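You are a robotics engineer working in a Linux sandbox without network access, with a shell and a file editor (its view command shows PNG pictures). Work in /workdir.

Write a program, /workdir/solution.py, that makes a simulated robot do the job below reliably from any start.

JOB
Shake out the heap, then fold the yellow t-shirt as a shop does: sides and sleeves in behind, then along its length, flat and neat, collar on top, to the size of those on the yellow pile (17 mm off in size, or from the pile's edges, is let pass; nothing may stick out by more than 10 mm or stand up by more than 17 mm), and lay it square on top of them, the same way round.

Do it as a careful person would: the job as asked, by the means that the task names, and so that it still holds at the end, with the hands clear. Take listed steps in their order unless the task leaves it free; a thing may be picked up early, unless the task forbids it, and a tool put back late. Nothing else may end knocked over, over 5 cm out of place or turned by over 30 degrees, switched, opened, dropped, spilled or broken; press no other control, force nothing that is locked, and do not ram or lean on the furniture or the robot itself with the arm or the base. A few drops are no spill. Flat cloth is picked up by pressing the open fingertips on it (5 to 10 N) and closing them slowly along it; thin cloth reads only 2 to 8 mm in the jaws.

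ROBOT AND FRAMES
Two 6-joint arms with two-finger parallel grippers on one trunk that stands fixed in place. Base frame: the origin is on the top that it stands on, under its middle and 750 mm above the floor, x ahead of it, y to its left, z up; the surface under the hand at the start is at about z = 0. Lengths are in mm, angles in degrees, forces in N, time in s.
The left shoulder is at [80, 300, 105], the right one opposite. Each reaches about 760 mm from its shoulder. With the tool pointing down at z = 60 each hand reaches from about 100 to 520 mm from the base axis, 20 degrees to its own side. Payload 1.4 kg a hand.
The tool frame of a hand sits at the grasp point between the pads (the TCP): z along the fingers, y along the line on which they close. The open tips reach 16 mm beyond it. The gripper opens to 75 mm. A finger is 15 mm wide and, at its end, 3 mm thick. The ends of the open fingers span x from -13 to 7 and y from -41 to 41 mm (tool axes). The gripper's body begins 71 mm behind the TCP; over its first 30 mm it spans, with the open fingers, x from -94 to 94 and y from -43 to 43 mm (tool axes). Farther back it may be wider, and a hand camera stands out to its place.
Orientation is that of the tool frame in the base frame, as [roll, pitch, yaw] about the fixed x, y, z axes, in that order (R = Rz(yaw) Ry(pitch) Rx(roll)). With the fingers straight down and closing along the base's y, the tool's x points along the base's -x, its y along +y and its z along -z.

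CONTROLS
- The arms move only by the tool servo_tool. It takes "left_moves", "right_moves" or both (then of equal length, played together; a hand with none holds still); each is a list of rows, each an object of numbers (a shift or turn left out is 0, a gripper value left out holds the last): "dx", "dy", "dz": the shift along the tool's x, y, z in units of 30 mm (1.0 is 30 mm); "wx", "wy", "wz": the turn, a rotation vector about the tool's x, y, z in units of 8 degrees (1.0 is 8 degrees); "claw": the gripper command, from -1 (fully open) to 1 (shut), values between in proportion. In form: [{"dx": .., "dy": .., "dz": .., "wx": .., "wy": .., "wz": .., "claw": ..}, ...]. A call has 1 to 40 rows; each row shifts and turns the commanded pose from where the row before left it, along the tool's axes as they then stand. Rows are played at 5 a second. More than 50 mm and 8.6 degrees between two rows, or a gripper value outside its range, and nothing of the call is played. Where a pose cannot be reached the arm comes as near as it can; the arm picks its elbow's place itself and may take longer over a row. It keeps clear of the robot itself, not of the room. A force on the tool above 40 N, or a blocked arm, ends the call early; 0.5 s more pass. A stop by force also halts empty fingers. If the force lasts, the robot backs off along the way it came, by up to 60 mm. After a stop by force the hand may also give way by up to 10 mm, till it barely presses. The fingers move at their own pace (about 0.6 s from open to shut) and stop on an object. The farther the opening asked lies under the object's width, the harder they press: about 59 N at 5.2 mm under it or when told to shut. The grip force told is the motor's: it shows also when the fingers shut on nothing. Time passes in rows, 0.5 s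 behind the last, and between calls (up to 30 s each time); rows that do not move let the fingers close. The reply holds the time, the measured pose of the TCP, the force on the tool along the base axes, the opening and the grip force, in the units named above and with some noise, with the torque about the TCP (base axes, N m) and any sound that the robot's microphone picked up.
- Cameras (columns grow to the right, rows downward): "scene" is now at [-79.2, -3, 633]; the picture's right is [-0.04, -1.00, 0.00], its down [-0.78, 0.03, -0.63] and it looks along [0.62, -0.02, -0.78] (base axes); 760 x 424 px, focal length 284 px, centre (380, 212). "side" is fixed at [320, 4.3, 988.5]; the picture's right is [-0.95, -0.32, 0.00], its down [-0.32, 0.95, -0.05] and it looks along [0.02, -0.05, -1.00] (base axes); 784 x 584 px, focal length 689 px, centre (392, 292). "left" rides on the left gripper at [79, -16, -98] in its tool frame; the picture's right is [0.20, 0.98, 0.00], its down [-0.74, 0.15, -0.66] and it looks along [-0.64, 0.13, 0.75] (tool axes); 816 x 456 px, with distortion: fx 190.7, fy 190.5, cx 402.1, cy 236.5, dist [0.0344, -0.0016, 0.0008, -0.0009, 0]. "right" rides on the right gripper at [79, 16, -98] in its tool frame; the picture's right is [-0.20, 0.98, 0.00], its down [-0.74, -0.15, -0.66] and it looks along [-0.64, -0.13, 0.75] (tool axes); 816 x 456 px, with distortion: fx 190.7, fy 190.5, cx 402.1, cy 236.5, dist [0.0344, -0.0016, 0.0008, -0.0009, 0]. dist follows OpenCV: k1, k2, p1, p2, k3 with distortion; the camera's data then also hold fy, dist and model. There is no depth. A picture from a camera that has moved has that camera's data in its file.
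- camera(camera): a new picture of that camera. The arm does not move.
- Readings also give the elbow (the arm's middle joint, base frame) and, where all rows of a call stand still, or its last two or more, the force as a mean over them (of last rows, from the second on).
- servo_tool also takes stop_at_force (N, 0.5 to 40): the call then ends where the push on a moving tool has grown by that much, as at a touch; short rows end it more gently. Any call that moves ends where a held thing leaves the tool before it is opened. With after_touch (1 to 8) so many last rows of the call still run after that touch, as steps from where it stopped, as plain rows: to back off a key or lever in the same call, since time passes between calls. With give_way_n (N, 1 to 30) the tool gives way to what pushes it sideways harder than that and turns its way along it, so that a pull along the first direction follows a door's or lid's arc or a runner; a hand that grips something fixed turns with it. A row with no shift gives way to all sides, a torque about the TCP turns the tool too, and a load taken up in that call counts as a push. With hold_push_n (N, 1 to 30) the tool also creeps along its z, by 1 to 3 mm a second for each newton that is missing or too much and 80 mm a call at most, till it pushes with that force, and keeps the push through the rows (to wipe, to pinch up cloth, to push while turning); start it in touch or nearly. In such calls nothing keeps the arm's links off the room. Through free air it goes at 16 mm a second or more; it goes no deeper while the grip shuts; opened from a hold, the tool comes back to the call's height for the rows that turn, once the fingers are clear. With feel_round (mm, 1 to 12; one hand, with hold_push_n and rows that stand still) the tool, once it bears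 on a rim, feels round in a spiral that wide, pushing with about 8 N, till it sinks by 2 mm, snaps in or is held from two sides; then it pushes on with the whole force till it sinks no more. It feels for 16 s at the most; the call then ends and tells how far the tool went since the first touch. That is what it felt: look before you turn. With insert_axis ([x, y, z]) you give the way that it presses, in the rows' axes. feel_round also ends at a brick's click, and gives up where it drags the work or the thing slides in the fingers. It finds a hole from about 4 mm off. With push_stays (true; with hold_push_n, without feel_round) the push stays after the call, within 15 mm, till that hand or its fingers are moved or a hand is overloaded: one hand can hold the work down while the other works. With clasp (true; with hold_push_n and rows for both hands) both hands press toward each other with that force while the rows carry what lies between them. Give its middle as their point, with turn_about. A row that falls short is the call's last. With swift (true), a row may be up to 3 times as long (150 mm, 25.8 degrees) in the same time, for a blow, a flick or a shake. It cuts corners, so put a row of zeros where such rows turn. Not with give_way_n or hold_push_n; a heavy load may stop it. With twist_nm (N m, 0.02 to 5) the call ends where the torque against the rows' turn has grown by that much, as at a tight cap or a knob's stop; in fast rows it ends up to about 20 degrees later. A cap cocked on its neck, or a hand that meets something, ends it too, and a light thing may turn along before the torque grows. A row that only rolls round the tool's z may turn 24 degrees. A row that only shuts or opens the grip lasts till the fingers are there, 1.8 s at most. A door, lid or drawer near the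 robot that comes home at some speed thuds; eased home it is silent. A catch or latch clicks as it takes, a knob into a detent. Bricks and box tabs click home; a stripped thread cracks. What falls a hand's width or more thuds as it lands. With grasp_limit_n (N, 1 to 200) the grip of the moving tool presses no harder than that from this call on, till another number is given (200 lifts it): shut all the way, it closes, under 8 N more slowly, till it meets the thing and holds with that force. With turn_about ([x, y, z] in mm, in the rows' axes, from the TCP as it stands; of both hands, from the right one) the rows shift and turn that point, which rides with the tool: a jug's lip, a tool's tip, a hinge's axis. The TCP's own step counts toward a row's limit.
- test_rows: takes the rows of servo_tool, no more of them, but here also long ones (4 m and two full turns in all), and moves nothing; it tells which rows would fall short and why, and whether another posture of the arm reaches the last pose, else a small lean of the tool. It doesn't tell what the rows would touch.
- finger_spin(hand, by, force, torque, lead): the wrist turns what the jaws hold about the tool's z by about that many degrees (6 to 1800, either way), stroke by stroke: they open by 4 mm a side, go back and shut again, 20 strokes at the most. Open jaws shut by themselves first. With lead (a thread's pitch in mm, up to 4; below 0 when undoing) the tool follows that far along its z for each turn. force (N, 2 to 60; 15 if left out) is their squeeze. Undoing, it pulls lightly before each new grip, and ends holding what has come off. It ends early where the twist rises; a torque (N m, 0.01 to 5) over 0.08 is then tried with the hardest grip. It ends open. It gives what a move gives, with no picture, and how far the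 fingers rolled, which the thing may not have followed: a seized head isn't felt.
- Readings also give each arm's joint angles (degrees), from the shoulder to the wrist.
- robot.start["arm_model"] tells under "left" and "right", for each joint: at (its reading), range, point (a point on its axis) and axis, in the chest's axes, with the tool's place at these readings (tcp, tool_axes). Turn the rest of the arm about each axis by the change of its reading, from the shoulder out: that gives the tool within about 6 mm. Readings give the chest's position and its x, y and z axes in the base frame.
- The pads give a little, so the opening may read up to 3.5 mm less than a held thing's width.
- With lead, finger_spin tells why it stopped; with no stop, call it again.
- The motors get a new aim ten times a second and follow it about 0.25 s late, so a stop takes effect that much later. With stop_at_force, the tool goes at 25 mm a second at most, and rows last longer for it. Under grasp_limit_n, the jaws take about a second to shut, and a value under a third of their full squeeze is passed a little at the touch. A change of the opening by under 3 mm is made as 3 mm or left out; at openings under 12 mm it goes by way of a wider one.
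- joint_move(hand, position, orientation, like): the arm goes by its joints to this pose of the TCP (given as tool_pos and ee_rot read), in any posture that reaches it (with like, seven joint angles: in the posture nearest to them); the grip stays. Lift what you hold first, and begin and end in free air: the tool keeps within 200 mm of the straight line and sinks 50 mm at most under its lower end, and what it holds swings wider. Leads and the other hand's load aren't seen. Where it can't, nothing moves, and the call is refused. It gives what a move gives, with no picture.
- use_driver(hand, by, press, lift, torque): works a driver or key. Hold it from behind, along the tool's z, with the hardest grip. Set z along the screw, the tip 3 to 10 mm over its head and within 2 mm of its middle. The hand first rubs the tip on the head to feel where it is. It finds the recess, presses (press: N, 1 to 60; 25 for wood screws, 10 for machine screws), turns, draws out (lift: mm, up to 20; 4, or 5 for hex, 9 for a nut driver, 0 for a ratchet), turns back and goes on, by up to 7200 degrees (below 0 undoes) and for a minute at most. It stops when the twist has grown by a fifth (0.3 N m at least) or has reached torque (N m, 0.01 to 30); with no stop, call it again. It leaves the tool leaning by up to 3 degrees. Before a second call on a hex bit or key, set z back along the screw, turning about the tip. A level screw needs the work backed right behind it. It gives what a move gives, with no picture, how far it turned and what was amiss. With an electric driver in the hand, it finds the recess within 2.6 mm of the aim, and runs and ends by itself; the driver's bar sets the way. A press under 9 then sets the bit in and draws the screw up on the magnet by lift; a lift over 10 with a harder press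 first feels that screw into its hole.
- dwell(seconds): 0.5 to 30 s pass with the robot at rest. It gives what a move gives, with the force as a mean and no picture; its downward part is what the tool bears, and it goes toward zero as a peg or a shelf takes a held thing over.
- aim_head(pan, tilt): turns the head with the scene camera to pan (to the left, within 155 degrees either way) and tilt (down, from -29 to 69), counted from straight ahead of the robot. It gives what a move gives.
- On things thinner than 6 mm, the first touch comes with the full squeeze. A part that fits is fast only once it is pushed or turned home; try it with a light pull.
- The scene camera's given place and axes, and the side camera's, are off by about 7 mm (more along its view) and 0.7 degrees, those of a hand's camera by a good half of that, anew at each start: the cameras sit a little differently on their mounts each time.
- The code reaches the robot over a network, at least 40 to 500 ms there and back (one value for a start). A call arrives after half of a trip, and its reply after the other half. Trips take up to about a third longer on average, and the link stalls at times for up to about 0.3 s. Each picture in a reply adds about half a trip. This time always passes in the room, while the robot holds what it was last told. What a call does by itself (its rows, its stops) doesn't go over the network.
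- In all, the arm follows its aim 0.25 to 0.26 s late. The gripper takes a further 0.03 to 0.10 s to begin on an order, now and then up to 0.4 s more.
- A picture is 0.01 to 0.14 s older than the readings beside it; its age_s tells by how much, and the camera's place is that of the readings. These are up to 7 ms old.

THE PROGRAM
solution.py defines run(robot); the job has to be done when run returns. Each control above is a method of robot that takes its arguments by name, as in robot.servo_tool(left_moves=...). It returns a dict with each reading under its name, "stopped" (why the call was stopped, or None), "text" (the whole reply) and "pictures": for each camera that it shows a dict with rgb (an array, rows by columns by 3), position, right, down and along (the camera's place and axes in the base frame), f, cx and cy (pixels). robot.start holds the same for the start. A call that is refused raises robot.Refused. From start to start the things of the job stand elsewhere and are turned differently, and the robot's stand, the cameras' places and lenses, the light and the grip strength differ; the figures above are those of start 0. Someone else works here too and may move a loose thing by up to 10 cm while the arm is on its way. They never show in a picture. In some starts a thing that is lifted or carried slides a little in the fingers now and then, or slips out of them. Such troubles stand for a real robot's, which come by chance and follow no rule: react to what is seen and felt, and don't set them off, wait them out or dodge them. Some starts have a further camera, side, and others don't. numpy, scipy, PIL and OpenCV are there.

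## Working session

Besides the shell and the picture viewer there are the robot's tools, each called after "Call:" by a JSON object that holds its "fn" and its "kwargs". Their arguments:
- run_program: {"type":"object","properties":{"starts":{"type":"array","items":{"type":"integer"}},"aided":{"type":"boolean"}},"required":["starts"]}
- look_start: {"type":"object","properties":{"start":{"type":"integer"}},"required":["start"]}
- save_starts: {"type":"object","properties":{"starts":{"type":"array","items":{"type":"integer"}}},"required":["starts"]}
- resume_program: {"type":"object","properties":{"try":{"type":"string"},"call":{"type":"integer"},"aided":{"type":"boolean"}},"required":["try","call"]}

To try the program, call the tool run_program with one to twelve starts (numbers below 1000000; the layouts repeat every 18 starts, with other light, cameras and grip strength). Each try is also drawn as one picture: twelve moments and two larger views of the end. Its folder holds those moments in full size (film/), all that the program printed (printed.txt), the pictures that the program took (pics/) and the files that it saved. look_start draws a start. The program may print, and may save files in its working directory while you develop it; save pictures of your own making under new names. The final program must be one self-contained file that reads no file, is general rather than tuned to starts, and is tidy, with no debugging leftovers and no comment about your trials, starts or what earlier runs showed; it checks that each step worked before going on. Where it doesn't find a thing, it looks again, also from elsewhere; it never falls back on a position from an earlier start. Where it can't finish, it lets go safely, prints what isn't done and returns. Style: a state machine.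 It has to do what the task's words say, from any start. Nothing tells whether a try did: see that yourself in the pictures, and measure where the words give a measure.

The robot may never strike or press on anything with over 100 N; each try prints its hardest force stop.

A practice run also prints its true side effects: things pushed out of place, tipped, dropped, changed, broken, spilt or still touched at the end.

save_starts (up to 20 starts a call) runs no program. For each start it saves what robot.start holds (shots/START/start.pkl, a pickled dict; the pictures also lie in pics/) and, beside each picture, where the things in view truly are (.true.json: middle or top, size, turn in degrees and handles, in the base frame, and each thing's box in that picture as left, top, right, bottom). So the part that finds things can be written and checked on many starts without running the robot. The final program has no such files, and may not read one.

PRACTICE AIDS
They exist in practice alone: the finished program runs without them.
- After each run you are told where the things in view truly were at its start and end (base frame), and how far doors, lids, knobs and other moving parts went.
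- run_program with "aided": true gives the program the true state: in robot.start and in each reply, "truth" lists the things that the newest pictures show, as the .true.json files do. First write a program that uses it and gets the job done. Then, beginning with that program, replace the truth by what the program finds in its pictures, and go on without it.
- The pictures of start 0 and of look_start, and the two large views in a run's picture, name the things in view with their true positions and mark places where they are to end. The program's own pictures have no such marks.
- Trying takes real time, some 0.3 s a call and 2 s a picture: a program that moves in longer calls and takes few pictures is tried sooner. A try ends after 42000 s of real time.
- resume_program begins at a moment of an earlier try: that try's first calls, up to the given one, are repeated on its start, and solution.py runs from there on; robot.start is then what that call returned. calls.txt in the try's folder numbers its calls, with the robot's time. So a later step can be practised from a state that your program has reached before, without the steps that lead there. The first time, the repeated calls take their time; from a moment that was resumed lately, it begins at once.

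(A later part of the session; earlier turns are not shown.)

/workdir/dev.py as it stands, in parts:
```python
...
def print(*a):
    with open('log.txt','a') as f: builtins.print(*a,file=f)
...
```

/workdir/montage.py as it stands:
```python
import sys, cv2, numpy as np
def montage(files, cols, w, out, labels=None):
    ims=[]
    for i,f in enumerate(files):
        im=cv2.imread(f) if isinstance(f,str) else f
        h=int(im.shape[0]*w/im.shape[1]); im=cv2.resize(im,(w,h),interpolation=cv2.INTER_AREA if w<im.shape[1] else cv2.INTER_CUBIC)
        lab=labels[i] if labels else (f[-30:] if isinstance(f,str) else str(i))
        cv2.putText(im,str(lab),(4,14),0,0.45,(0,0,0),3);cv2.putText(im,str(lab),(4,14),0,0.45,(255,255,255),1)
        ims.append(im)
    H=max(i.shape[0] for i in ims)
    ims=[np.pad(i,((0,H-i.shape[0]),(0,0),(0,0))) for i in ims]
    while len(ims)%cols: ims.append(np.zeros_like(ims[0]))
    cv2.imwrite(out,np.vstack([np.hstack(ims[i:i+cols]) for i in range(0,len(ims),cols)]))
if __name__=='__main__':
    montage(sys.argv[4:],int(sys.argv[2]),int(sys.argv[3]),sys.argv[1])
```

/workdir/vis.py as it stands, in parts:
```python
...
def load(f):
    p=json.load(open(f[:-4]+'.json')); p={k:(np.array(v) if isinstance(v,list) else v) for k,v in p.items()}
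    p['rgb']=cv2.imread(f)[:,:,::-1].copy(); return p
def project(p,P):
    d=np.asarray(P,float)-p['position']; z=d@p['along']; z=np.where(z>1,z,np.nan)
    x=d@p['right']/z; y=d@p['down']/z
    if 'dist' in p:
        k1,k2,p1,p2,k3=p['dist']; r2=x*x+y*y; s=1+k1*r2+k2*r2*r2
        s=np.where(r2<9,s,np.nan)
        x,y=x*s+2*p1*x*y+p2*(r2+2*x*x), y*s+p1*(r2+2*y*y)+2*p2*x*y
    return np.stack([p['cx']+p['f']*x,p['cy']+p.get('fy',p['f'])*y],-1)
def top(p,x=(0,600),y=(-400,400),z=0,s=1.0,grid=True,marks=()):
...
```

```bash
cd /workdir && ls runs | tr '\n' ' '; for r in 012 013 014 017 019 021; do echo "== $r"; cat runs/${r}_start26/solution.py; done; ls shots/0 shots/0/pics; cat shots/0/pics/*scene.true.json | head -80
```

```text
003_start0 004_start0 004_start18 004_start36 005_start1 005_start13 005_start16 005_start2 005_start20 005_start24 005_start25 005_start26 005_start6 005_start7 005_start8 005_start9 006_start10 006_start14 006_start3 007_start0 007_start18 007_start36 007_start54 008_start26 009_start26 010_start26 011_start26 012_start26 013_start26 014_start26 015_start26 016_start26 017_start26 018_start26 019_start26 020_start26 021_start26 == 012
exec(open('/workdir/devx.py').read())
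def run(robot):
    r,a=begin(robot); a.walls=[(np.array([0,1.]),425)]
    r.camera(camera='scene'); c=corners(r)
    a.move([Leg({'right':Goal(gap=45)}),Leg({'right':Goal(a.pos['right']+[0,-10,50])}),Leg({'right':G(a,'right',[390,-130,120],20,10)})]+pinch(a,{'right':((415,-108),5)},gap=40))
    half=185
    def both(x,z,lean,hd=None,**k): return Leg({h:G(a,h,[x,SIDE[h]*half,z],None,lean) for h in HANDS},**k)
    a.move([Leg({'right':Goal(at(a.pos['right'],70))}),both(380,230,40),both(400,400,70)])
    half=taut(a)+4
    r.aim_head(pan=0,tilt=45); r.camera(camera='scene')
    shake(a,HANDS); r.camera(camera='scene')
    a.move([both(500,370,60),both(500,290,50),both(240,45,0),both(200,30,0)])
    r.aim_head(pan=0,tilt=58)
    a.move([Leg({h:Goal(gap=40) for h in HANDS}),Leg({h:Goal(a.pos[h]+[0,0,90]) for h in HANDS}),away(a)])
    r.camera(camera='scene'); r.camera(camera='side')
== 013
exec(open('/workdir/devx.py').read())
def run(robot):
    r,a=begin(robot); a.walls=[(np.array([0,1.]),425)]
    a.move([Leg({'left':G(a,'left',[400,170,120],-45),'right':G(a,'right',[420,-130,120],45)})]+pinch(a,{'left':((404,160),-45),'right':((430,-125),45)},gap=40))
    half=138
    def both(x,z,lean,hd=None,**k): return Leg({h:G(a,h,[x,SIDE[h]*half,z],None,lean) for h in HANDS},**k)
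    a.move([Leg({h:Goal(at(a.pos[h],70)) for h in HANDS}),both(380,250,40),both(400,490,80)])
    half=taut(a)+3
    r.aim_head(pan=0,tilt=45); r.camera(camera='scene')
    shake(a,HANDS); r.camera(camera='scene')
    a.move([both(500,460,70),both(500,400,60),both(150,45,0),both(90,30,0)])
    r.aim_head(pan=0,tilt=58);r.camera(camera='scene'); r.camera(camera='side')
    a.move([Leg({h:Goal(gap=40) for h in HANDS}),Leg({h:Goal(a.pos[h]+[0,0,70]) for h in HANDS}),away(a)])
    r.camera(camera='scene'); r.camera(camera='side')
== 014
exec(open('/workdir/devx.py').read())
def run(robot):
    r,a=begin(robot); a.walls=[(np.array([0,1.]),425)]
    def both(x,z,lean,half=162,**k): return Leg({h:G(a,h,[x,SIDE[h]*half,z],None,lean) for h in HANDS},**k)
    a.move([both(500,460,70),both(500,400,60),both(190,60,0,155),Leg({h:Goal(np.array([135,SIDE[h]*145,30]),attitude(-SIDE[h]*52)) for h in HANDS})])
    r.aim_head(pan=0,tilt=58);r.camera(camera='scene'); r.camera(camera='side')
    a.move([Leg({h:Goal(gap=40) for h in HANDS}),Leg({h:Goal(a.pos[h]+[0,0,70]) for h in HANDS}),away(a)])
    r.camera(camera='scene'); r.camera(camera='side')
== 017
exec(open('/workdir/devx.py').read())
def run(robot):
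    r,a=begin(robot); a.walls=[(np.array([0,1.]),425)]
    for h,s,H,T,e1,e2 in (('left',1,(145,149),(392,200),48,-12),('right',-1,(145,-142),(385,-200),-48,20)):
        a.move([Leg({h:G(a,h,[220,s*170,130],0)}),Leg({h:Goal(at(H,75),attitude(0),30)})])
        a.move(pinch(a,{h:(H,0)},gap=30)[1:]+arc(a,{h:(np.array([H[0],e1]),None)},1.0,zend=28))
        a.move(let_go(a,[h],24,60)+[Leg({h:Goal(at(T,75),attitude(0),30)})])
        r.camera(camera=h)
        a.move(pinch(a,{h:(T,0)},gap=30)[1:]+arc(a,{h:(np.array([T[0],e2]),None)},0.9,zend=32))
        a.move(let_go(a,[h],24,60)+[away(a)])
    r.camera(camera='side')
    P={'left':(117,87),'right':(115,-82)}; A={h:attitude(SIDE[h]*30,-8) for h in HANDS}
    L=lambda z,g=None,**k: Leg({h:Goal(at(P[h],z),A[h],g) for h in HANDS},**k)
    a.move([Leg({h:Goal(np.array([220,SIDE[h]*130,120]),attitude(SIDE[h]*30)) for h in HANDS}),L(60,32),L(26,pace=25),L(1,pace=13),L(1,0.0,rows=2)])
    M=lambda x,z,lean: Leg({h:Goal(np.array([x,P[h][1],z]),attitude(SIDE[h]*30,lean,-SIDE[h]*60)) for h in HANDS},pace=35)
    a.move([M(125,45,10),M(290,185,30),M(330,185,30),M(465,60,22),M(480,38,20)])
    r.camera(camera='left')
    a.move(let_go(a,HANDS,24,60)+[away(a)])
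    r.camera(camera='side'); r.camera(camera='scene')
== 019
exec(open('/workdir/devx.py').read())
def run(robot):
    r,a=begin(robot); a.walls=[(np.array([0,1.]),425)]; v=slot(2)
    def M(x,z,half,hd,lean,gap=None,**k): return Leg({h:Goal(np.array([x,4+SIDE[h]*half,z*1.]),attitude(-SIDE[h]*hd,lean),gap) for h in HANDS},**k)
    if v==0:
        a.move([M(340,130,110,80,28),M(348,80,82,90,28,48),M(348,35,82,90,28,pace=25),M(348,2,82,90,28,pace=13),M(348,2,82,90,28,0,rows=2)])
        a.move([M(350,50,80,90,28,pace=25),M(420,170,80,85,40,pace=35),M(400,290,80,85,50,pace=35),M(240,290,80,85,50)])
        r.camera(camera='scene')
        a.move([M(220,245,80,85,45,pace=30),M(270,200,80,85,40,pace=30),M(420,60,80,90,30,pace=30),M(440,35,80,90,28,pace=15)])
    else:
        a.move([M(470,130,110,0,10),M(488,85,92,0,10,44),M(488,35,92,0,10,pace=25),M(488,2,92,0,10,pace=13),M(488,2,92,0,10,0,rows=2)])
        a.move([M(485,50,90,0,15,pace=25),M(420,170,90,10,35,pace=35),M(420,270,90,15,45,pace=35)])
        r.camera(camera='scene')
        a.move([M(440,210,90,10,40,pace=30),M(400,170,90,10,35,pace=30),M(270,60,90,0,10,pace=30),M(250,35,90,0,5,pace=15)])
    r.camera(camera='left')
    a.move(let_go(a,HANDS,30,70)+[away(a)])
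    r.camera(camera='side'); r.camera(camera='scene')
== 021
exec(open('/workdir/devx.py').read())
def run(robot):
    r,a=begin(robot); a.walls=[(np.array([0,1.]),425)]; h='left'
    survey(r,a,h,(360,0),130)
    legs=[]
    for y in (70,0,-60):
        A=attitude(0,12,-40)
        legs+=[Leg({h:Goal(np.array([452,y,75.]),attitude(0,10),40)}),Leg({h:Goal(np.array([452,y,0.]))},pace=20),Leg({h:Goal(np.array([452,y,75.]))})]
    a.move(legs)
    survey(r,a,h,(360,0),130)
    a.move([away(a)]); r.camera(camera='side')
shots/0:
pics
start.pkl

shots/0/pics:
000_left.json
000_left.png
000_left.true.json
000_right.json
000_right.png
000_right.true.json
000_scene.json
000_scene.png
000_scene.true.json
000_side.json
000_side.png
000_side.true.json
{"time_s": 0.0, "things": [{"name": "yellow t-shirt", "centre": [381.0, 74.0, 33.0], "corners": [[281.0, 60.0, 38.0], [436.0, -22.0, 3.0], [488.0, 85.0, 2.0], [403.0, 170.0, 3.0]], "top_z": 106.0, "own_corners": [[393.0, 96.0, 1.0], [394.0, 44.0, 2.0], [430.0, -3.0, 1.0], [323.0, 112.0, 1.0]], "lies_open": 0.18, "neck": [388.0, 49.0, 69.0], "box": [310, 192, 379, 251]}, {"name": "folded yellow t-shirt", "centre": [365.0, -352.0, 35.0], "size": [189.0, 229.0, 21.0], "yaw": 111.0, "tilt": 0, "foot_top_z": [25.0, 46.0], "box": [457, 182, 540, 258]}, {"name": "folded yellow t-shirt", "centre": [362.0, -348.0, 14.0], "size": [189.0, 229.0, 21.0], "yaw": 109.0, "tilt": 0, "foot_top_z": [2.0, 26.0], "box": [454, 201, 535, 262]}, {"name": "stock tray", "centre": [364.0, -349.0, 11.0], "size": [230.0, 280.0, 22.0], "yaw": 110.0, "tilt": 0, "foot_top_z": [0.0, 22.0], "box": [439, 177, 540, 283]}]}
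```

```bash
cd /workdir && python3 - <<'E'
from montage import montage
import glob
fs=[glob.glob(f'shots/{i}/pics/*scene.png')[0] for i in range(18)]
montage(fs,3,660,'v/a.png',[str(i) for i in range(18)])
E
```

```text
(no output)
```

View /workdir/v/a.png

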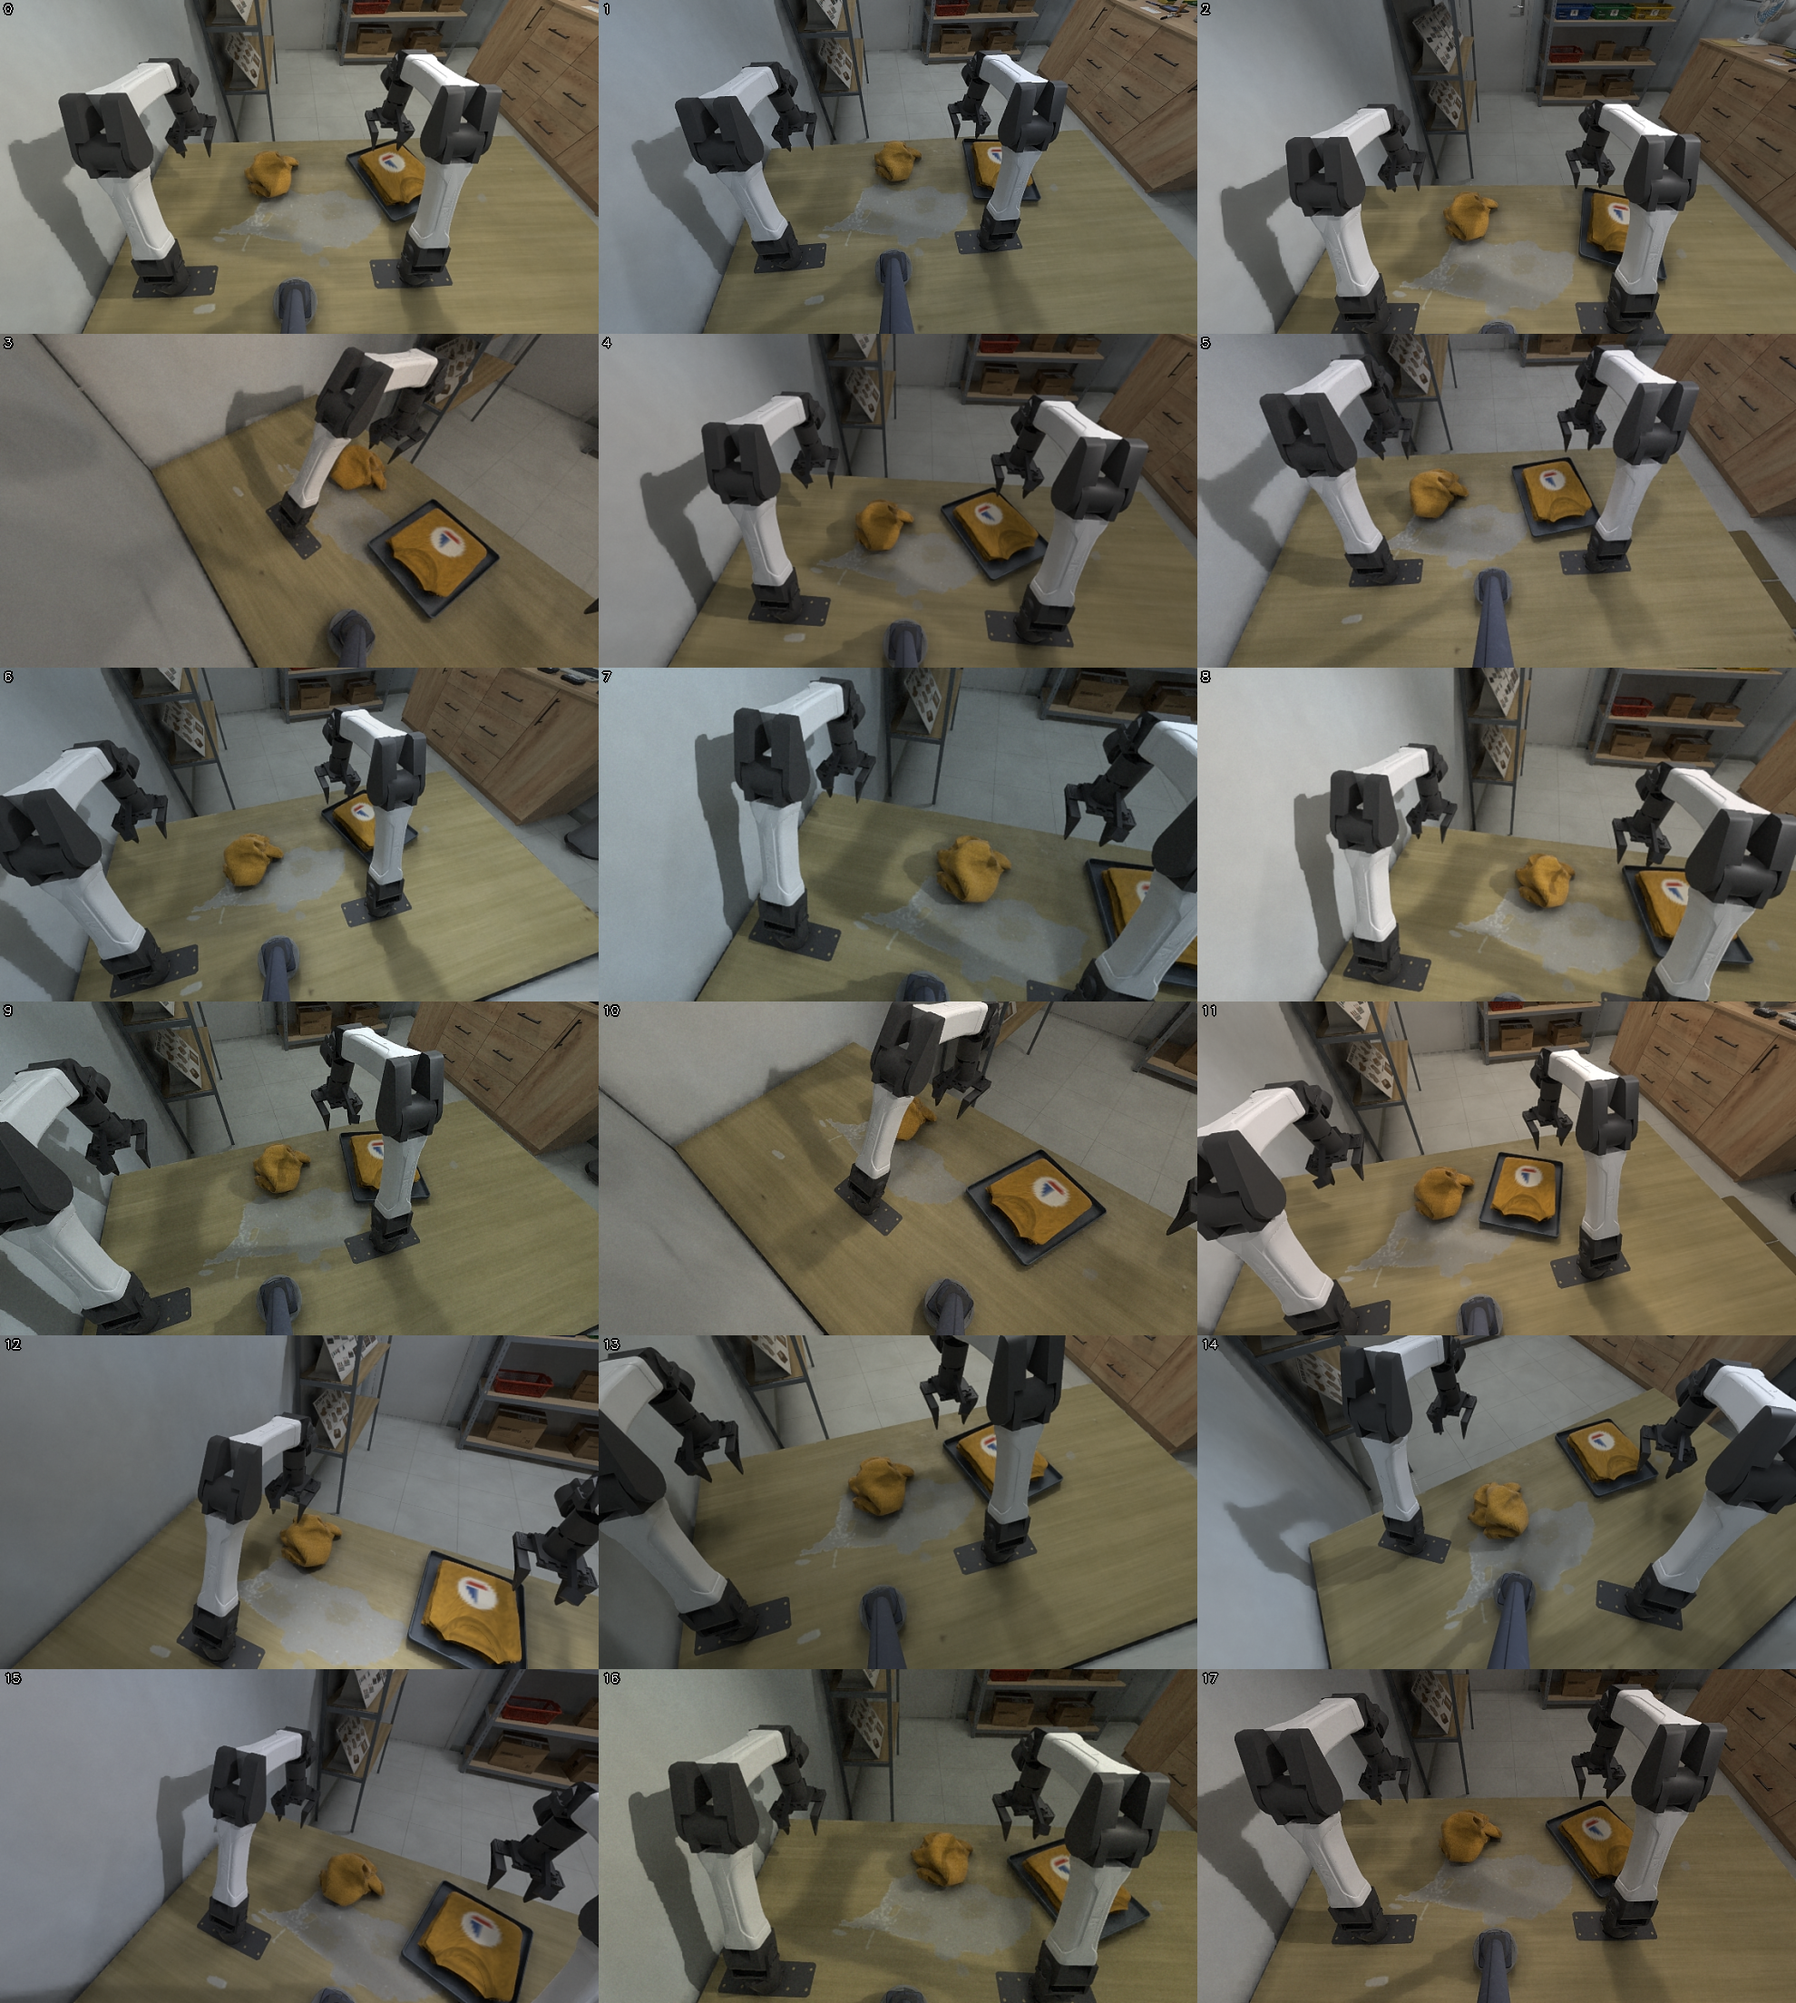

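```bash
cd /workdir && python3 - <<'E'
from vis import *
from montage import montage
import glob,json
for i in range(18):
    T=json.load(open(glob.glob(f'shots/{i}/pics/*side.true.json')[0]))['things']
    d={t['name']:t for t in T}
    print(i, d['yellow t-shirt']['centre'][:2], d.get('stock tray',{}).get('centre'), d.get('stock tray',{}).get('yaw',0)-90, [t['name'] for t in T if 'shirt' not in t['name'] and 'tray' not in t['name']])
print(sorted(glob.glob('runs/005_start26/pics/*.png')))
ims=[];lab=[]
for s in (1,2,6,7,8,9,13,16,20,24,25,26):
    fs=sorted(glob.glob(f'runs/005_start{s}/pics/*.png'))
    print(s,len(fs))
E
```

```text
0 [381.0, 74.0] [364.0, -349.0, 11.0] 20.0 []
1 [381.0, -38.0] [323.0, -427.0, 11.0] -7.0 []
2 [352.0, 95.0] [309.0, -396.0, 11.0] -19.0 []
3 [360.0, 333.0] [323.0, 4.0, 11.0] -5.0 []
4 [324.0, 96.0] [343.0, -263.0, 11.0] 28.0 []
5 [311.0, 181.0] [293.0, -220.0, 11.0] 9.0 []
6 [304.0, 33.0] [346.0, -406.0, 11.0] 18.0 []
7 [318.0, -63.0] [293.0, -480.0, 11.0] 4.0 []
8 [366.0, -66.0] [337.0, -443.0, 11.0] 6.0 []
9 [366.0, -91.0] [294.0, -417.0, 11.0] -13.0 []
10 [346.0, 422.0] [352.0, -28.0, 11.0] -20.0 []
11 [364.0, 56.0] [318.0, -201.0, 11.0] -25.0 []
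12 [409.0, 231.0] [370.0, -204.0, 11.0] -5.0 []
13 [319.0, -73.0] [308.0, -435.0, 11.0] 11.0 []
14 [216.0, 92.0] [514.0, -193.0, 11.0] 36.0 []
15 [335.0, 71.0] [286.0, -258.0, 11.0] -17.0 []
16 [390.0, -102.0] [320.0, -451.0, 11.0] 23.0 []
17 [327.0, 85.0] [298.0, -325.0, 11.0] 24.0 []
['runs/005_start26/pics/000_left.png', 'runs/005_start26/pics/000_right.png', 'runs/005_start26/pics/000_scene.png', 'runs/005_start26/pics/000_side.png', 'runs/005_start26/pics/007_scene.png', 'runs/005_start26/pics/009_scene.png', 'runs/005_start26/pics/010_side.png', 'runs/005_start26/pics/016_scene.png', 'runs/005_start26/pics/018_scene.png', 'runs/005_start26/pics/019_side.png', 'runs/005_start26/pics/023_scene.png', 'runs/005_start26/pics/025_scene.png', 'runs/005_start26/pics/028_scene.png', 'runs/005_start26/pics/029_side.png', 'runs/005_start26/pics/035_scene.png', 'runs/005_start26/pics/037_scene.png', 'runs/005_start26/pics/042_scene.png', 'runs/005_start26/pics/043_side.png']
1 18
2 18
6 18
7 18
8 18
9 18
13 18
16 18
20 18
24 18
25 18
26 18
```

```bash
cd /workdir && python3 - <<'E'
from vis import *
from montage import montage
ims=[];lab=[]
for s in (1,2,6,7,8,9,13,16,20,24,25,26):
    fs=sorted(glob.glob(f'runs/005_start{s}/pics/*.png'))
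    ims.append(cv2.imread(fs[11])[0:330,200:560]); lab.append(f'{s} hang')
    ims.append(top(load(fs[13]),(100,600),(-280,280),3,1.5)); lab.append(f'{s} lay')
montage(ims,6,320,'v/a.png',lab)
E
```

```text
(no output)
```

View /workdir/v/a.png

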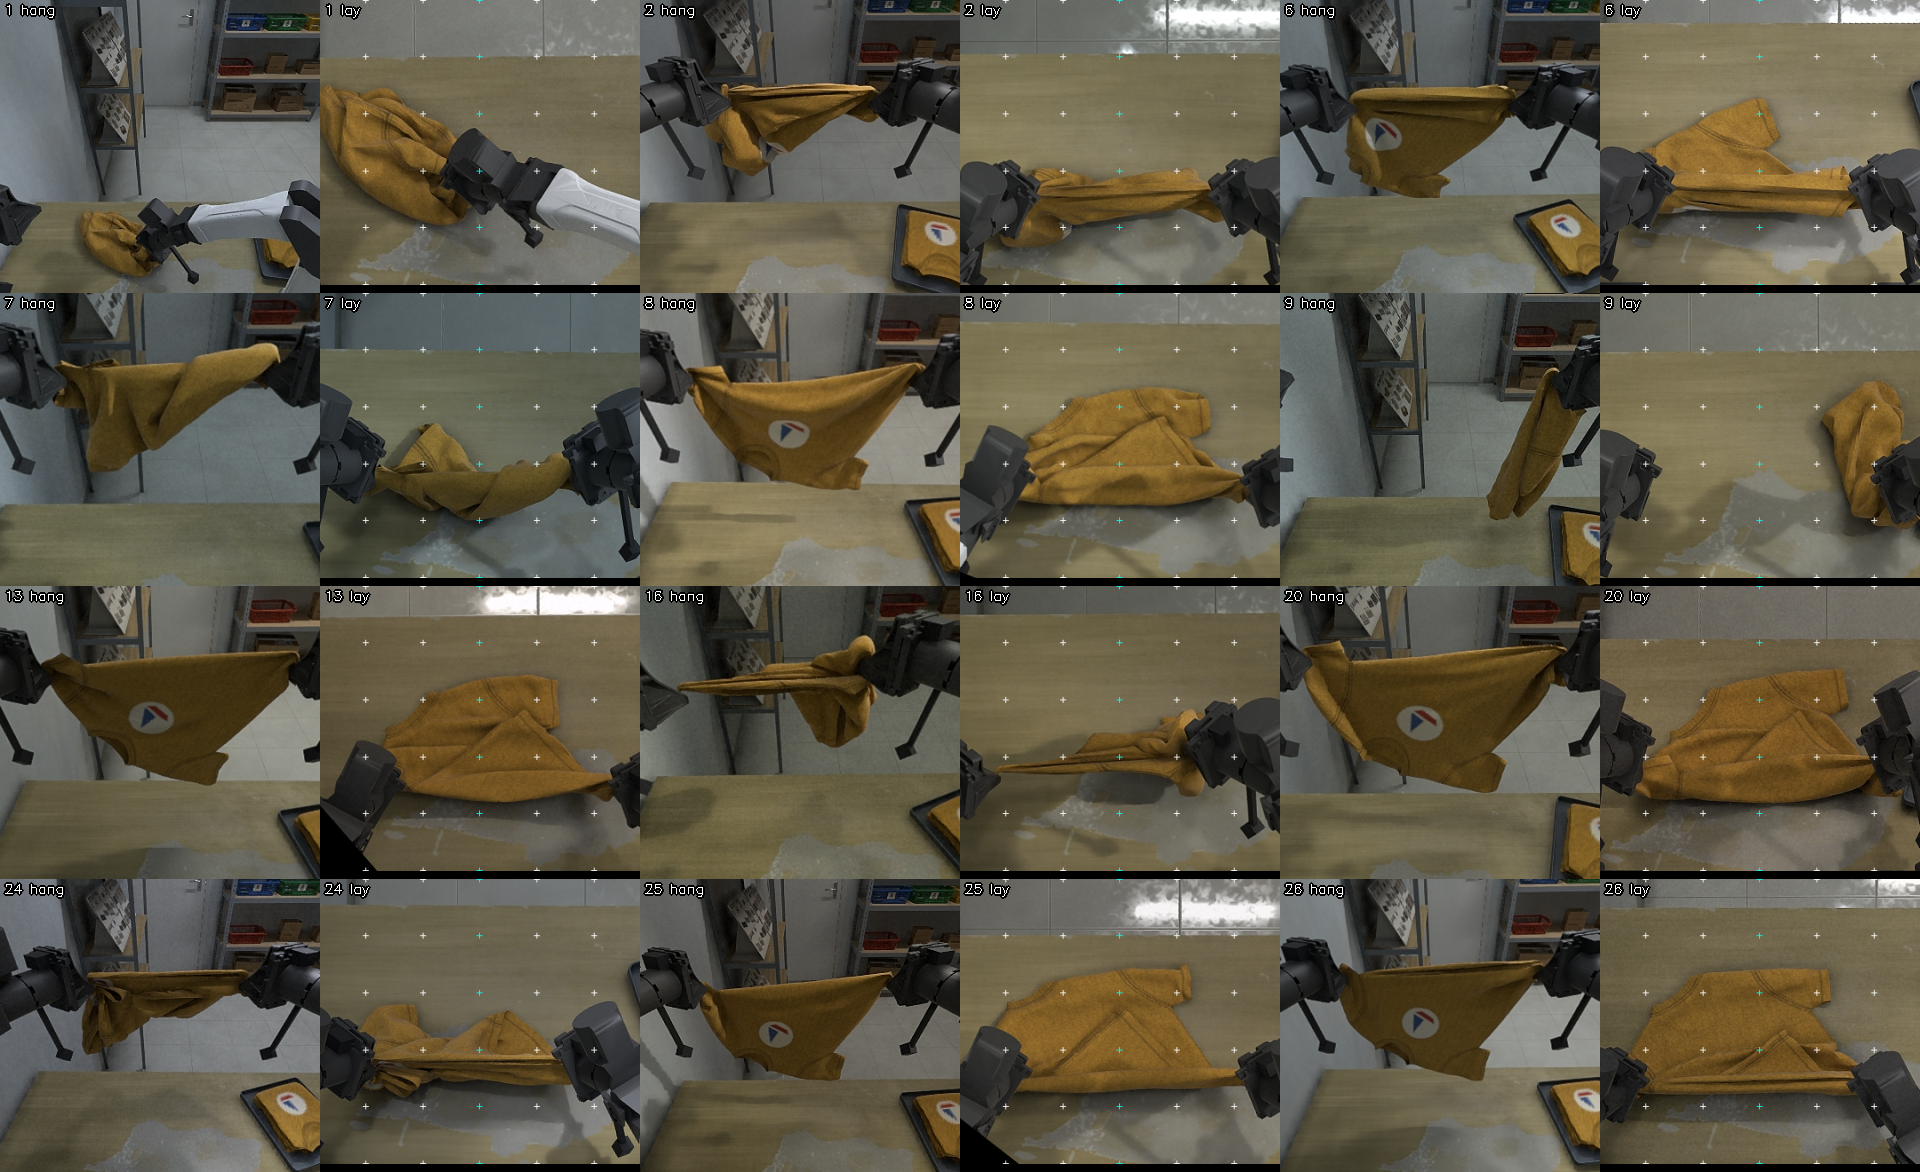

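```bash
cd /workdir && cat > /tmp/col.py <<'E'
import sys; sys.path.insert(0,'/workdir')
from vis import *
from montage import montage
import json
np.set_printoptions(precision=2,suppress=True,linewidth=200)
def feat(rgb):
    f=cv2.GaussianBlur(rgb.astype(np.float32),(0,0),0.8)+6
    return np.log(f[...,0]/f[...,2]), np.log(f[...,0]/f[...,1]), f.mean(-1)
for i in range(0,36):
    o=f'{i:2d}'
    for cam in ('scene','left','right'):
        f=f'shots/{i}/pics/000_{cam}.png'; p=load(f); T=json.load(open(f'shots/{i}/pics/000_side.true.json'))['things']
        c=np.array([t for t in T if t['name']=='yellow t-shirt'][0]['centre'])
        a,b,v=feat(p['rgb'])
        def samp(P):
            uv=project(p,P); ok=np.isfinite(uv).all(-1); uv=uv[ok].astype(int); ok=(uv[:,0]>=0)&(uv[:,0]<a.shape[1])&(uv[:,1]>=0)&(uv[:,1]<a.shape[0]); uv=uv[ok]
            return a[uv[:,1],uv[:,0]],b[uv[:,1],uv[:,0]],v[uv[:,1],uv[:,0]]
        rng=np.random.default_rng(0)
        if cam=='right':
            tr=[t for t in T if t['name']=='stock tray'][0]['centre']; c=np.array([tr[0]-50,tr[1],40])
        A,B,V=samp(c+[0,0,10]+rng.uniform(-1,1,(300,3))*[25,25,0])
        A2,B2,V2=samp(np.array([300,0,0])+rng.uniform(-1,1,(3000,3))*[180,380,0])
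        m=(A2<np.median(A)-0.45)&(A2>0.2) if len(A) else A2>0
        o+=f' | {cam} shirt {np.percentile(A,[10,50]) if len(A) else ""} {np.median(B) if len(A) else 0:.2f} tab {np.percentile(A2[m],[50,95]) if m.any() else ""} {np.median(B2[m]) if m.any() else 0:.2f}'
    print(o)
E
python3 /tmp/col.py; cat shots/0/pics/000_left.json; cat shots/0/pics/000_scene.json; python3 -c "
import pickle;d=pickle.load(open('/workdir/shots/0/start.pkl','rb'));print(d.keys());print({k:(v if k!='rgb' else v.shape) for k,v in d['pictures']['left'].items()})"
```

```text
 0 | scene shirt [1.01 1.08] 0.27 tab [0.38 0.44] 0.07 | left shirt [0.91 1.17] 0.32 tab [0.42 0.47] 0.09 | right shirt [1.2  1.23] 0.33 tab [0.43 0.55] 0.12
 1 | scene shirt [0.94 0.96] 0.24 tab [0.28 0.32] 0.04 | left shirt  0.00 tab [0.34 1.08] 0.06 | right shirt [0.97 1.01] 0.24 tab [0.32 0.36] 0.04
 2 | scene shirt [1.04 1.07] 0.28 tab [0.35 0.4 ] 0.08 | left shirt [1.02 1.23] 0.32 tab [0.39 0.44] 0.08 | right shirt [1.1  1.14] 0.29 tab [0.38 0.42] 0.08
 3 | scene shirt [1.09 1.2 ] 0.33 tab [0.41 0.48] 0.11 | left shirt [1.12 1.23] 0.37 tab [0.45 0.59] 0.15 | right shirt  0.00 tab [0.41 1.23] 0.10
 4 | scene shirt [1.06 1.12] 0.29 tab [0.37 0.44] 0.09 | left shirt [1.   1.21] 0.37 tab [0.42 0.49] 0.13 | right shirt [1.19 1.23] 0.31 tab [0.37 0.66] 0.10
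 5 | scene shirt [0.99 1.05] 0.29 tab [0.31 0.39] 0.08 | left shirt [0.83 0.98] 0.26 tab [0.28 0.32] 0.06 | right shirt  0.00 tab [0.35 1.16] 0.10
 6 | scene shirt [0.83 0.99] 0.23 tab [0.27 0.32] 0.03 | left shirt  0.00 tab [0.37 1.05] 0.08 | right shirt [0.93 0.98] 0.24 tab [0.28 0.32] 0.05
 7 | scene shirt [0.92 0.95] 0.22 tab [0.26 0.3 ] 0.01 | left shirt  0.00 tab [0.38 0.45] 0.10 | right shirt [0.88 0.94] 0.23 tab [0.27 0.32] 0.03
 8 | scene shirt [0.99 1.05] 0.27 tab [0.39 0.43] 0.09 | left shirt  0.00 tab [0.38 0.43] 0.07 | right shirt [0.96 1.01] 0.24 tab [0.35 0.4 ] 0.05
 9 | scene shirt [0.97 1.03] 0.23 tab [0.32 0.36] 0.03 | left shirt  0.00 tab [0.31 0.37] 0.04 | right shirt [1.12 1.16] 0.30 tab [0.4  0.45] 0.09
10 | scene shirt [0.07 0.18] 0.07 tab  0.00 | left shirt [1.04 1.09] 0.27 tab [0.36 0.41] 0.06 | right shirt  0.00 tab [0.31 1.08] 0.04
11 | scene shirt [1.14 1.19] 0.32 tab [0.44 0.49] 0.12 | left shirt [0.84 1.15] 0.30 tab [0.39 0.43] 0.09 | right shirt  0.00 tab [0.51 1.13] 0.13
12 | scene shirt [0.96 1.01] 0.26 tab [0.27 0.35] 0.06 | left shirt [0.77 0.88] 0.21 tab [0.24 0.28] 0.02 | right shirt [1.05 1.1 ] 0.28 tab [0.32 0.37] 0.07
13 | scene shirt [1.04 1.06] 0.25 tab [0.36 0.4 ] 0.06 | left shirt  0.00 tab [0.35 0.4 ] 0.05 | right shirt [0.91 0.97] 0.25 tab [0.34 0.38] 0.06
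14 | scene shirt [0.89 0.95] 0.24 tab [0.29 0.33] 0.05 | left shirt  0.00 tab [0.29 0.35] 0.04 | right shirt [0.95 1.18] 0.30 tab [0.46 0.49] 0.10
15 | scene shirt [1.   1.04] 0.27 tab [0.3  0.35] 0.07 | left shirt [0.88 1.04] 0.28 tab [0.31 0.35] 0.07 | right shirt  0.00 tab [0.33 1.14] 0.08
16 | scene shirt [1.03 1.13] 0.28 tab [0.43 0.49] 0.07 | left shirt  0.00 tab [0.33 0.4 ] 0.04 | right shirt [0.93 1.  ] 0.27 tab [0.37 0.43] 0.07
17 | scene shirt [1.14 1.2 ] 0.32 tab [0.43 0.5 ] 0.12 | left shirt [1.08 1.21] 0.35 tab [0.4  0.44] 0.10 | right shirt  0.00 tab [0.42 1.26] 0.10
18 | scene shirt [1.14 1.19] 0.33 tab [0.45 0.51] 0.13 | left shirt [1.01 1.1 ] 0.28 tab [0.34 0.38] 0.05 | right shirt [1.11 1.16] 0.28 tab [0.35 0.46] 0.07
19 | scene shirt [1.04 1.1 ] 0.30 tab [0.4  0.45] 0.10 | left shirt  0.00 tab [0.35 1.08] 0.06 | right shirt [1.01 1.07] 0.27 tab [0.34 0.39] 0.07
20 | scene shirt [1.05 1.1 ] 0.26 tab [0.36 0.42] 0.06 | left shirt [1.   1.15] 0.31 tab [0.37 0.42] 0.08 | right shirt [1.11 1.15] 0.31 tab [0.4  0.44] 0.10
21 | scene shirt [1.01 1.05] 0.25 tab [0.31 0.36] 0.06 | left shirt [0.88 1.03] 0.25 tab [0.29 0.39] 0.06 | right shirt  0.00 tab [0.28 1.07] 0.04
22 | scene shirt [1.07 1.1 ] 0.31 tab [0.38 0.46] 0.11 | left shirt [0.8  1.09] 0.30 tab [0.33 0.4 ] 0.07 | right shirt [1.12 1.16] 0.31 tab [0.34 0.54] 0.10
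23 | scene shirt [1.09 1.13] 0.30 tab [0.38 0.45] 0.10 | left shirt [1.05 1.16] 0.32 tab [0.44 0.48] 0.12 | right shirt  0.00 tab [0.43 1.25] 0.10
24 | scene shirt [0.95 1.  ] 0.26 tab [0.28 0.34] 0.06 | left shirt  0.00 tab [0.28 1.  ] 0.05 | right shirt [0.89 0.95] 0.23 tab [0.24 0.28] 0.03
25 | scene shirt [1.1  1.14] 0.30 tab [0.42 0.47] 0.09 | left shirt  0.00 tab [0.36 0.42] 0.07 | right shirt [0.95 1.08] 0.29 tab [0.42 0.47] 0.11
26 | scene shirt [0.98 1.01] 0.26 tab [0.33 0.37] 0.06 | left shirt  0.00 tab [0.35 0.75] 0.08 | right shirt [0.97 1.02] 0.27 tab [0.33 0.38] 0.07
27 | scene shirt [1.06 1.13] 0.28 tab [0.39 0.43] 0.08 | left shirt  0.00 tab [0.41 0.46] 0.10 | right shirt [1.14 1.19] 0.32 tab [0.41 0.53] 0.11
28 | scene shirt [0.02 0.05] 0.02 tab  0.00 | left shirt [0.87 1.06] 0.28 tab [0.33 0.39] 0.07 | right shirt  0.00 tab [0.37 1.16] 0.09
29 | scene shirt [0.95 0.99] 0.22 tab [0.26 0.32] 0.01 | left shirt [0.9  1.02] 0.23 tab [0.25 0.29] 0.02 | right shirt  0.00 tab [0.31 1.08] 0.07
30 | scene shirt [1.09 1.17] 0.32 tab [0.4  0.52] 0.10 | left shirt [1.05 1.15] 0.33 tab [0.43 0.52] 0.12 | right shirt [1.13 1.17] 0.28 tab [0.39 0.52] 0.08
31 | scene shirt [1.08 1.18] 0.35 tab [0.43 0.5 ] 0.13 | left shirt  0.00 tab [0.4  0.49] 0.10 | right shirt [0.96 1.01] 0.27 tab [0.34 0.38] 0.07
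32 | scene shirt [1.02 1.07] 0.27 tab [0.38 0.41] 0.08 | left shirt  0.00 tab [0.04 0.38] -0.02 | right shirt [0.99 1.06] 0.27 tab [0.37 0.4 ] 0.07
33 | scene shirt [0.95 0.99] 0.23 tab [0.28 0.34] 0.03 | left shirt [0.88 1.06] 0.30 tab [0.34 0.38] 0.07 | right shirt  0.00 tab [0.34 1.13] 0.06
34 | scene shirt [0.96 1.05] 0.28 tab [0.38 0.43] 0.09 | left shirt  0.00 tab [0.39 0.46] 0.09 | right shirt [0.96 1.01] 0.30 tab [0.39 0.45] 0.11
35 | scene shirt [1.08 1.14] 0.31 tab [0.39 0.45] 0.10 | left shirt [0.95 1.18] 0.35 tab [0.39 0.43] 0.09 | right shirt  0.00 tab [0.45 1.26] 0.13
{"position": [319.5, 280.7, 212.6], "right": [-0.2036, 0.9791, 0.0028], "down": [0.7548, 0.1551, 0.6373], "along": [0.6235, 0.1318, -0.7706], "f": 190.7, "cx": 402.1, "cy": 236.5, "fy": 190.5, "dist": [0.0344, -0.0016, 0.0008, -0.0009, 0], "model": "radial", "age_s": 0.045}{"position": [-79.2, -3.0, 633.0], "right": [-0.0372, -0.9993, 0.0], "down": [-0.7798, 0.029, -0.6253], "along": [0.6249, -0.0233, -0.7804], "f": 284.3, "cx": 380.0, "cy": 212.0, "age_s": 0.028}dict_keys(['stopped', 'text', 't', 'left_tool_pos', 'left_ee_rot', 'left_wrist_force', 'left_torque', 'left_finger_gap', 'left_grip_force', 'left_joint angles', 'left_elbow', 'right_tool_pos', 'right_ee_rot', 'right_wrist_force', 'right_torque', 'right_finger_gap', 'right_grip_force', 'right_joint angles', 'right_elbow', 'chest position', 'chest axes', 'head pan, tilt', 'pictures', 'arm_model'])
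{'position': array([319.5, 280.7, 212.6]), 'right': array([-0.2036,  0.9791,  0.0028]), 'down': array([0.7548, 0.1551, 0.6373]), 'along': array([ 0.6235,  0.1318, -0.7706]), 'f': 190.7, 'cx': 402.1, 'cy': 236.5, 'fy': 190.5, 'dist': array([ 0.0344, -0.0016,  0.0008, -0.0009,  0.    ]), 'model': 'radial', 'age_s': 0.045, 'rgb': (456, 816, 3)}
```

Call:
{"fn": "save_starts", "kwargs": {"starts": [1003,2011,3020,4031,5042,60053,70064,80075,90086,100097,200108,300119,400130,500141,600152,700163,800174,900185,950196,999999]}}

```text
shots/1003: start.pkl, pics/000_scene.true.json, pics/000_right.true.json, pics/000_left.true.json, pics/000_side.true.json
shots/2011: start.pkl, pics/000_scene.true.json, pics/000_right.true.json, pics/000_left.true.json, pics/000_side.true.json
shots/3020: start.pkl, pics/000_scene.true.json, pics/000_right.true.json, pics/000_left.true.json, pics/000_side.true.json
shots/4031: start.pkl, pics/000_scene.true.json, pics/000_right.true.json, pics/000_left.true.json, pics/000_side.true.json
shots/5042: start.pkl, pics/000_scene.true.json, pics/000_right.true.json, pics/000_left.true.json, pics/000_side.true.json
shots/60053: start.pkl, pics/000_scene.true.json, pics/000_right.true.json, pics/000_left.true.json, pics/000_side.true.json
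shots/70064: start.pkl, pics/000_scene.true.json, pics/000_right.true.json, pics/000_left.true.json, pics/000_side.true.json
shots/80075: start.pkl, pics/000_scene.true.json, pics/000_right.true.json, pics/000_left.true.json, pics/000_side.true.json
shots/90086: start.pkl, pics/000_scene.true.json, pics/000_right.true.json, pics/000_left.true.json, pics/000_side.true.json
shots/100097: start.pkl, pics/000_scene.true.json, pics/000_right.true.json, pics/000_left.true.json, pics/000_side.true.json
shots/200108: start.pkl, pics/000_scene.true.json, pics/000_right.true.json, pics/000_left.true.json, pics/000_side.true.json
shots/300119: start.pkl, pics/000_scene.true.json, pics/000_right.true.json, pics/000_left.true.json, pics/000_side.true.json
shots/400130: start.pkl, pics/000_scene.true.json, pics/000_right.true.json, pics/000_left.true.json, pics/000_side.true.json
shots/500141: start.pkl, pics/000_scene.true.json, pics/000_right.true.json, pics/000_left.true.json, pics/000_side.true.json
shots/600152: start.pkl, pics/000_scene.true.json, pics/000_right.true.json, pics/000_left.true.json, pics/000_side.true.json
shots/700163: start.pkl, pics/000_scene.true.json, pics/000_right.true.json, pics/000_left.true.json, pics/000_side.true.json
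shots/800174: start.pkl, pics/000_scene.true.json, pics/000_right.true.json, pics/000_left.true.json, pics/000_side.true.json
shots/900185: start.pkl, pics/000_scene.true.json, pics/000_right.true.json, pics/000_left.true.json, pics/000_side.true.json
shots/950196: start.pkl, pics/000_scene.true.json, pics/000_right.true.json, pics/000_left.true.json, pics/000_side.true.json
shots/999999: start.pkl, pics/000_scene.true.json, pics/000_right.true.json, pics/000_left.true.json, pics/000_side.true.json
```

```bash
cd /workdir && cat > /tmp/tips.py <<'E'
import sys,pickle; sys.path.insert(0,'/workdir')
from vis import *
from montage import montage
from scipy.spatial.transform import Rotation
np.set_printoptions(precision=2,suppress=True,linewidth=200)
ims=[]
for i in (0,1,2,3,4,5):
    d=pickle.load(open(f'shots/{i}/start.pkl','rb'))
    for h in ('left','right'):
        p=d['pictures'][h]; R=Rotation.from_euler('xyz',d[h+'_ee_rot'],degrees=True).as_matrix(); t=np.array(d[h+'_tool_pos'])
        print(i,h,R.T@(p['position']-t),R.T@p['along'],p['f'],p['cx'],p['cy'])
        im=cv2.resize(p['rgb'][:,:,::-1],None,fx=3,fy=3,interpolation=cv2.INTER_CUBIC)
        for P in ([0,0,0],[-3,37.5,16],[-3,-37.5,16],[7,37.5,16],[7,-37.5,16],[-13,37.5,16],[-13,-37.5,16]):
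            uv=project(p,t+R@P); cv2.circle(im,(int(uv[0]*3+1),int(uv[1]*3+1)),3,(0,0,255),-1)
        ims.append(im[180*3:400*3,270*3:540*3])
montage(ims,4,480,'v/a.png')
E
python3 /tmp/tips.py; cat runs/007_start0/solution.py; ls runs/007_start0/pics runs/006_start14/pics
```

```text
0 left [ 79.48 -16.47 -97.42] [-0.64  0.13  0.75] 190.7 402.1 236.5
0 right [ 78.46  16.68 -98.69] [-0.64 -0.13  0.75] 190.7 402.1 236.5
1 left [ 78.35 -17.07 -97.62] [-0.64  0.13  0.75] 190.7 402.1 236.5
1 right [ 79.04  16.01 -98.02] [-0.64 -0.13  0.75] 190.7 402.1 236.5
2 left [ 78.66 -16.91 -97.63] [-0.64  0.14  0.75] 190.7 402.1 236.5
2 right [ 79.65  16.44 -97.25] [-0.64 -0.13  0.75] 190.7 402.1 236.5
3 left [ 79.15 -15.84 -97.47] [-0.64  0.13  0.75] 190.7 402.1 236.5
3 right [ 78.6   16.31 -98.09] [-0.64 -0.13  0.75] 190.7 402.1 236.5
4 left [ 79.02 -15.64 -97.15] [-0.64  0.13  0.75] 190.7 402.1 236.5
4 right [ 78.64  16.27 -98.09] [-0.64 -0.13  0.75] 190.7 402.1 236.5
5 left [ 78.38 -17.11 -97.22] [-0.64  0.13  0.75] 190.7 402.1 236.5
5 right [ 78.9   16.34 -98.21] [-0.64 -0.13  0.76] 190.7 402.1 236.5
import sys, os, re, pickle
sys.path.insert(0,'/workdir')
from dev import *
exec(open('/workdir/src/a_arm.py').read())
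def run(robot):
    d=Dev(robot); v=variant(); rng=np.random.default_rng(v); out=[]
    if v>=36:
        tgt=[([330,-60,170],tool(60,35)),([250,0,300],tool(30,70)),([380,50,200],tool(100,40))][(v-36)//18]
        d.go(dict(right=tgt))
    else:
        d.go(dict(left=([330,200,160],tool(-20,25)),right=([330,-400,200],tool(-20,30))))
    p0,R0=d.cmd['left']; pr,Rr=d.meas('right'); other=solve_arm('right',pr,Rr)[1]
    t0=time.time()
    while time.time()-t0<150:
        if v>=36: p=pr+rng.uniform([-200,-100,-120],[200,200,100])
        else: p=rng.uniform([-30,-250,15],[260,330,260])
        R=rotation(np.append(rng.normal(0,18,2),0))@tool(rng.uniform(-200,120),rng.uniform(-10,40))
        f=np.linspace(0,1,60); rv=rotation_vector(R0.T@R)
        P=p0+f[:,None]*(p-p0); RR=R0@rotation(f[:,None]*rv)
        sl,b=solve_arm('left',P,RR)
        g=np.minimum(body_gap('left',b),mutual_gap(b,other))
        if sl.min()<4 or g.min()>25 or g.min()<-60: continue
        dd=R0.T@(p-p0)/30; w=rv/8
        r=robot.test_rows(left_moves=[dict(dx=dd[0],dy=dd[1],dz=dd[2],wx=w[0],wy=w[1],wz=w[2])])
        out.append((P,RR,other,r['text']))
    pickle.dump(out,open('probe.pkl','wb'))
runs/006_start14/pics:
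000_left.json
000_left.png
000_right.json
000_right.png
000_scene.json
000_scene.png
000_side.json
000_side.png
002_right.json
002_right.png
004_scene.json
004_scene.png
006_right.json
006_right.png
010_scene.json
010_scene.png
011_right.json
011_right.png
015_scene.json
015_scene.png

runs/007_start0/pics:
000_left.json
000_left.png
000_right.json
000_right.png
000_scene.json
000_scene.png
000_side.json
000_side.png
```

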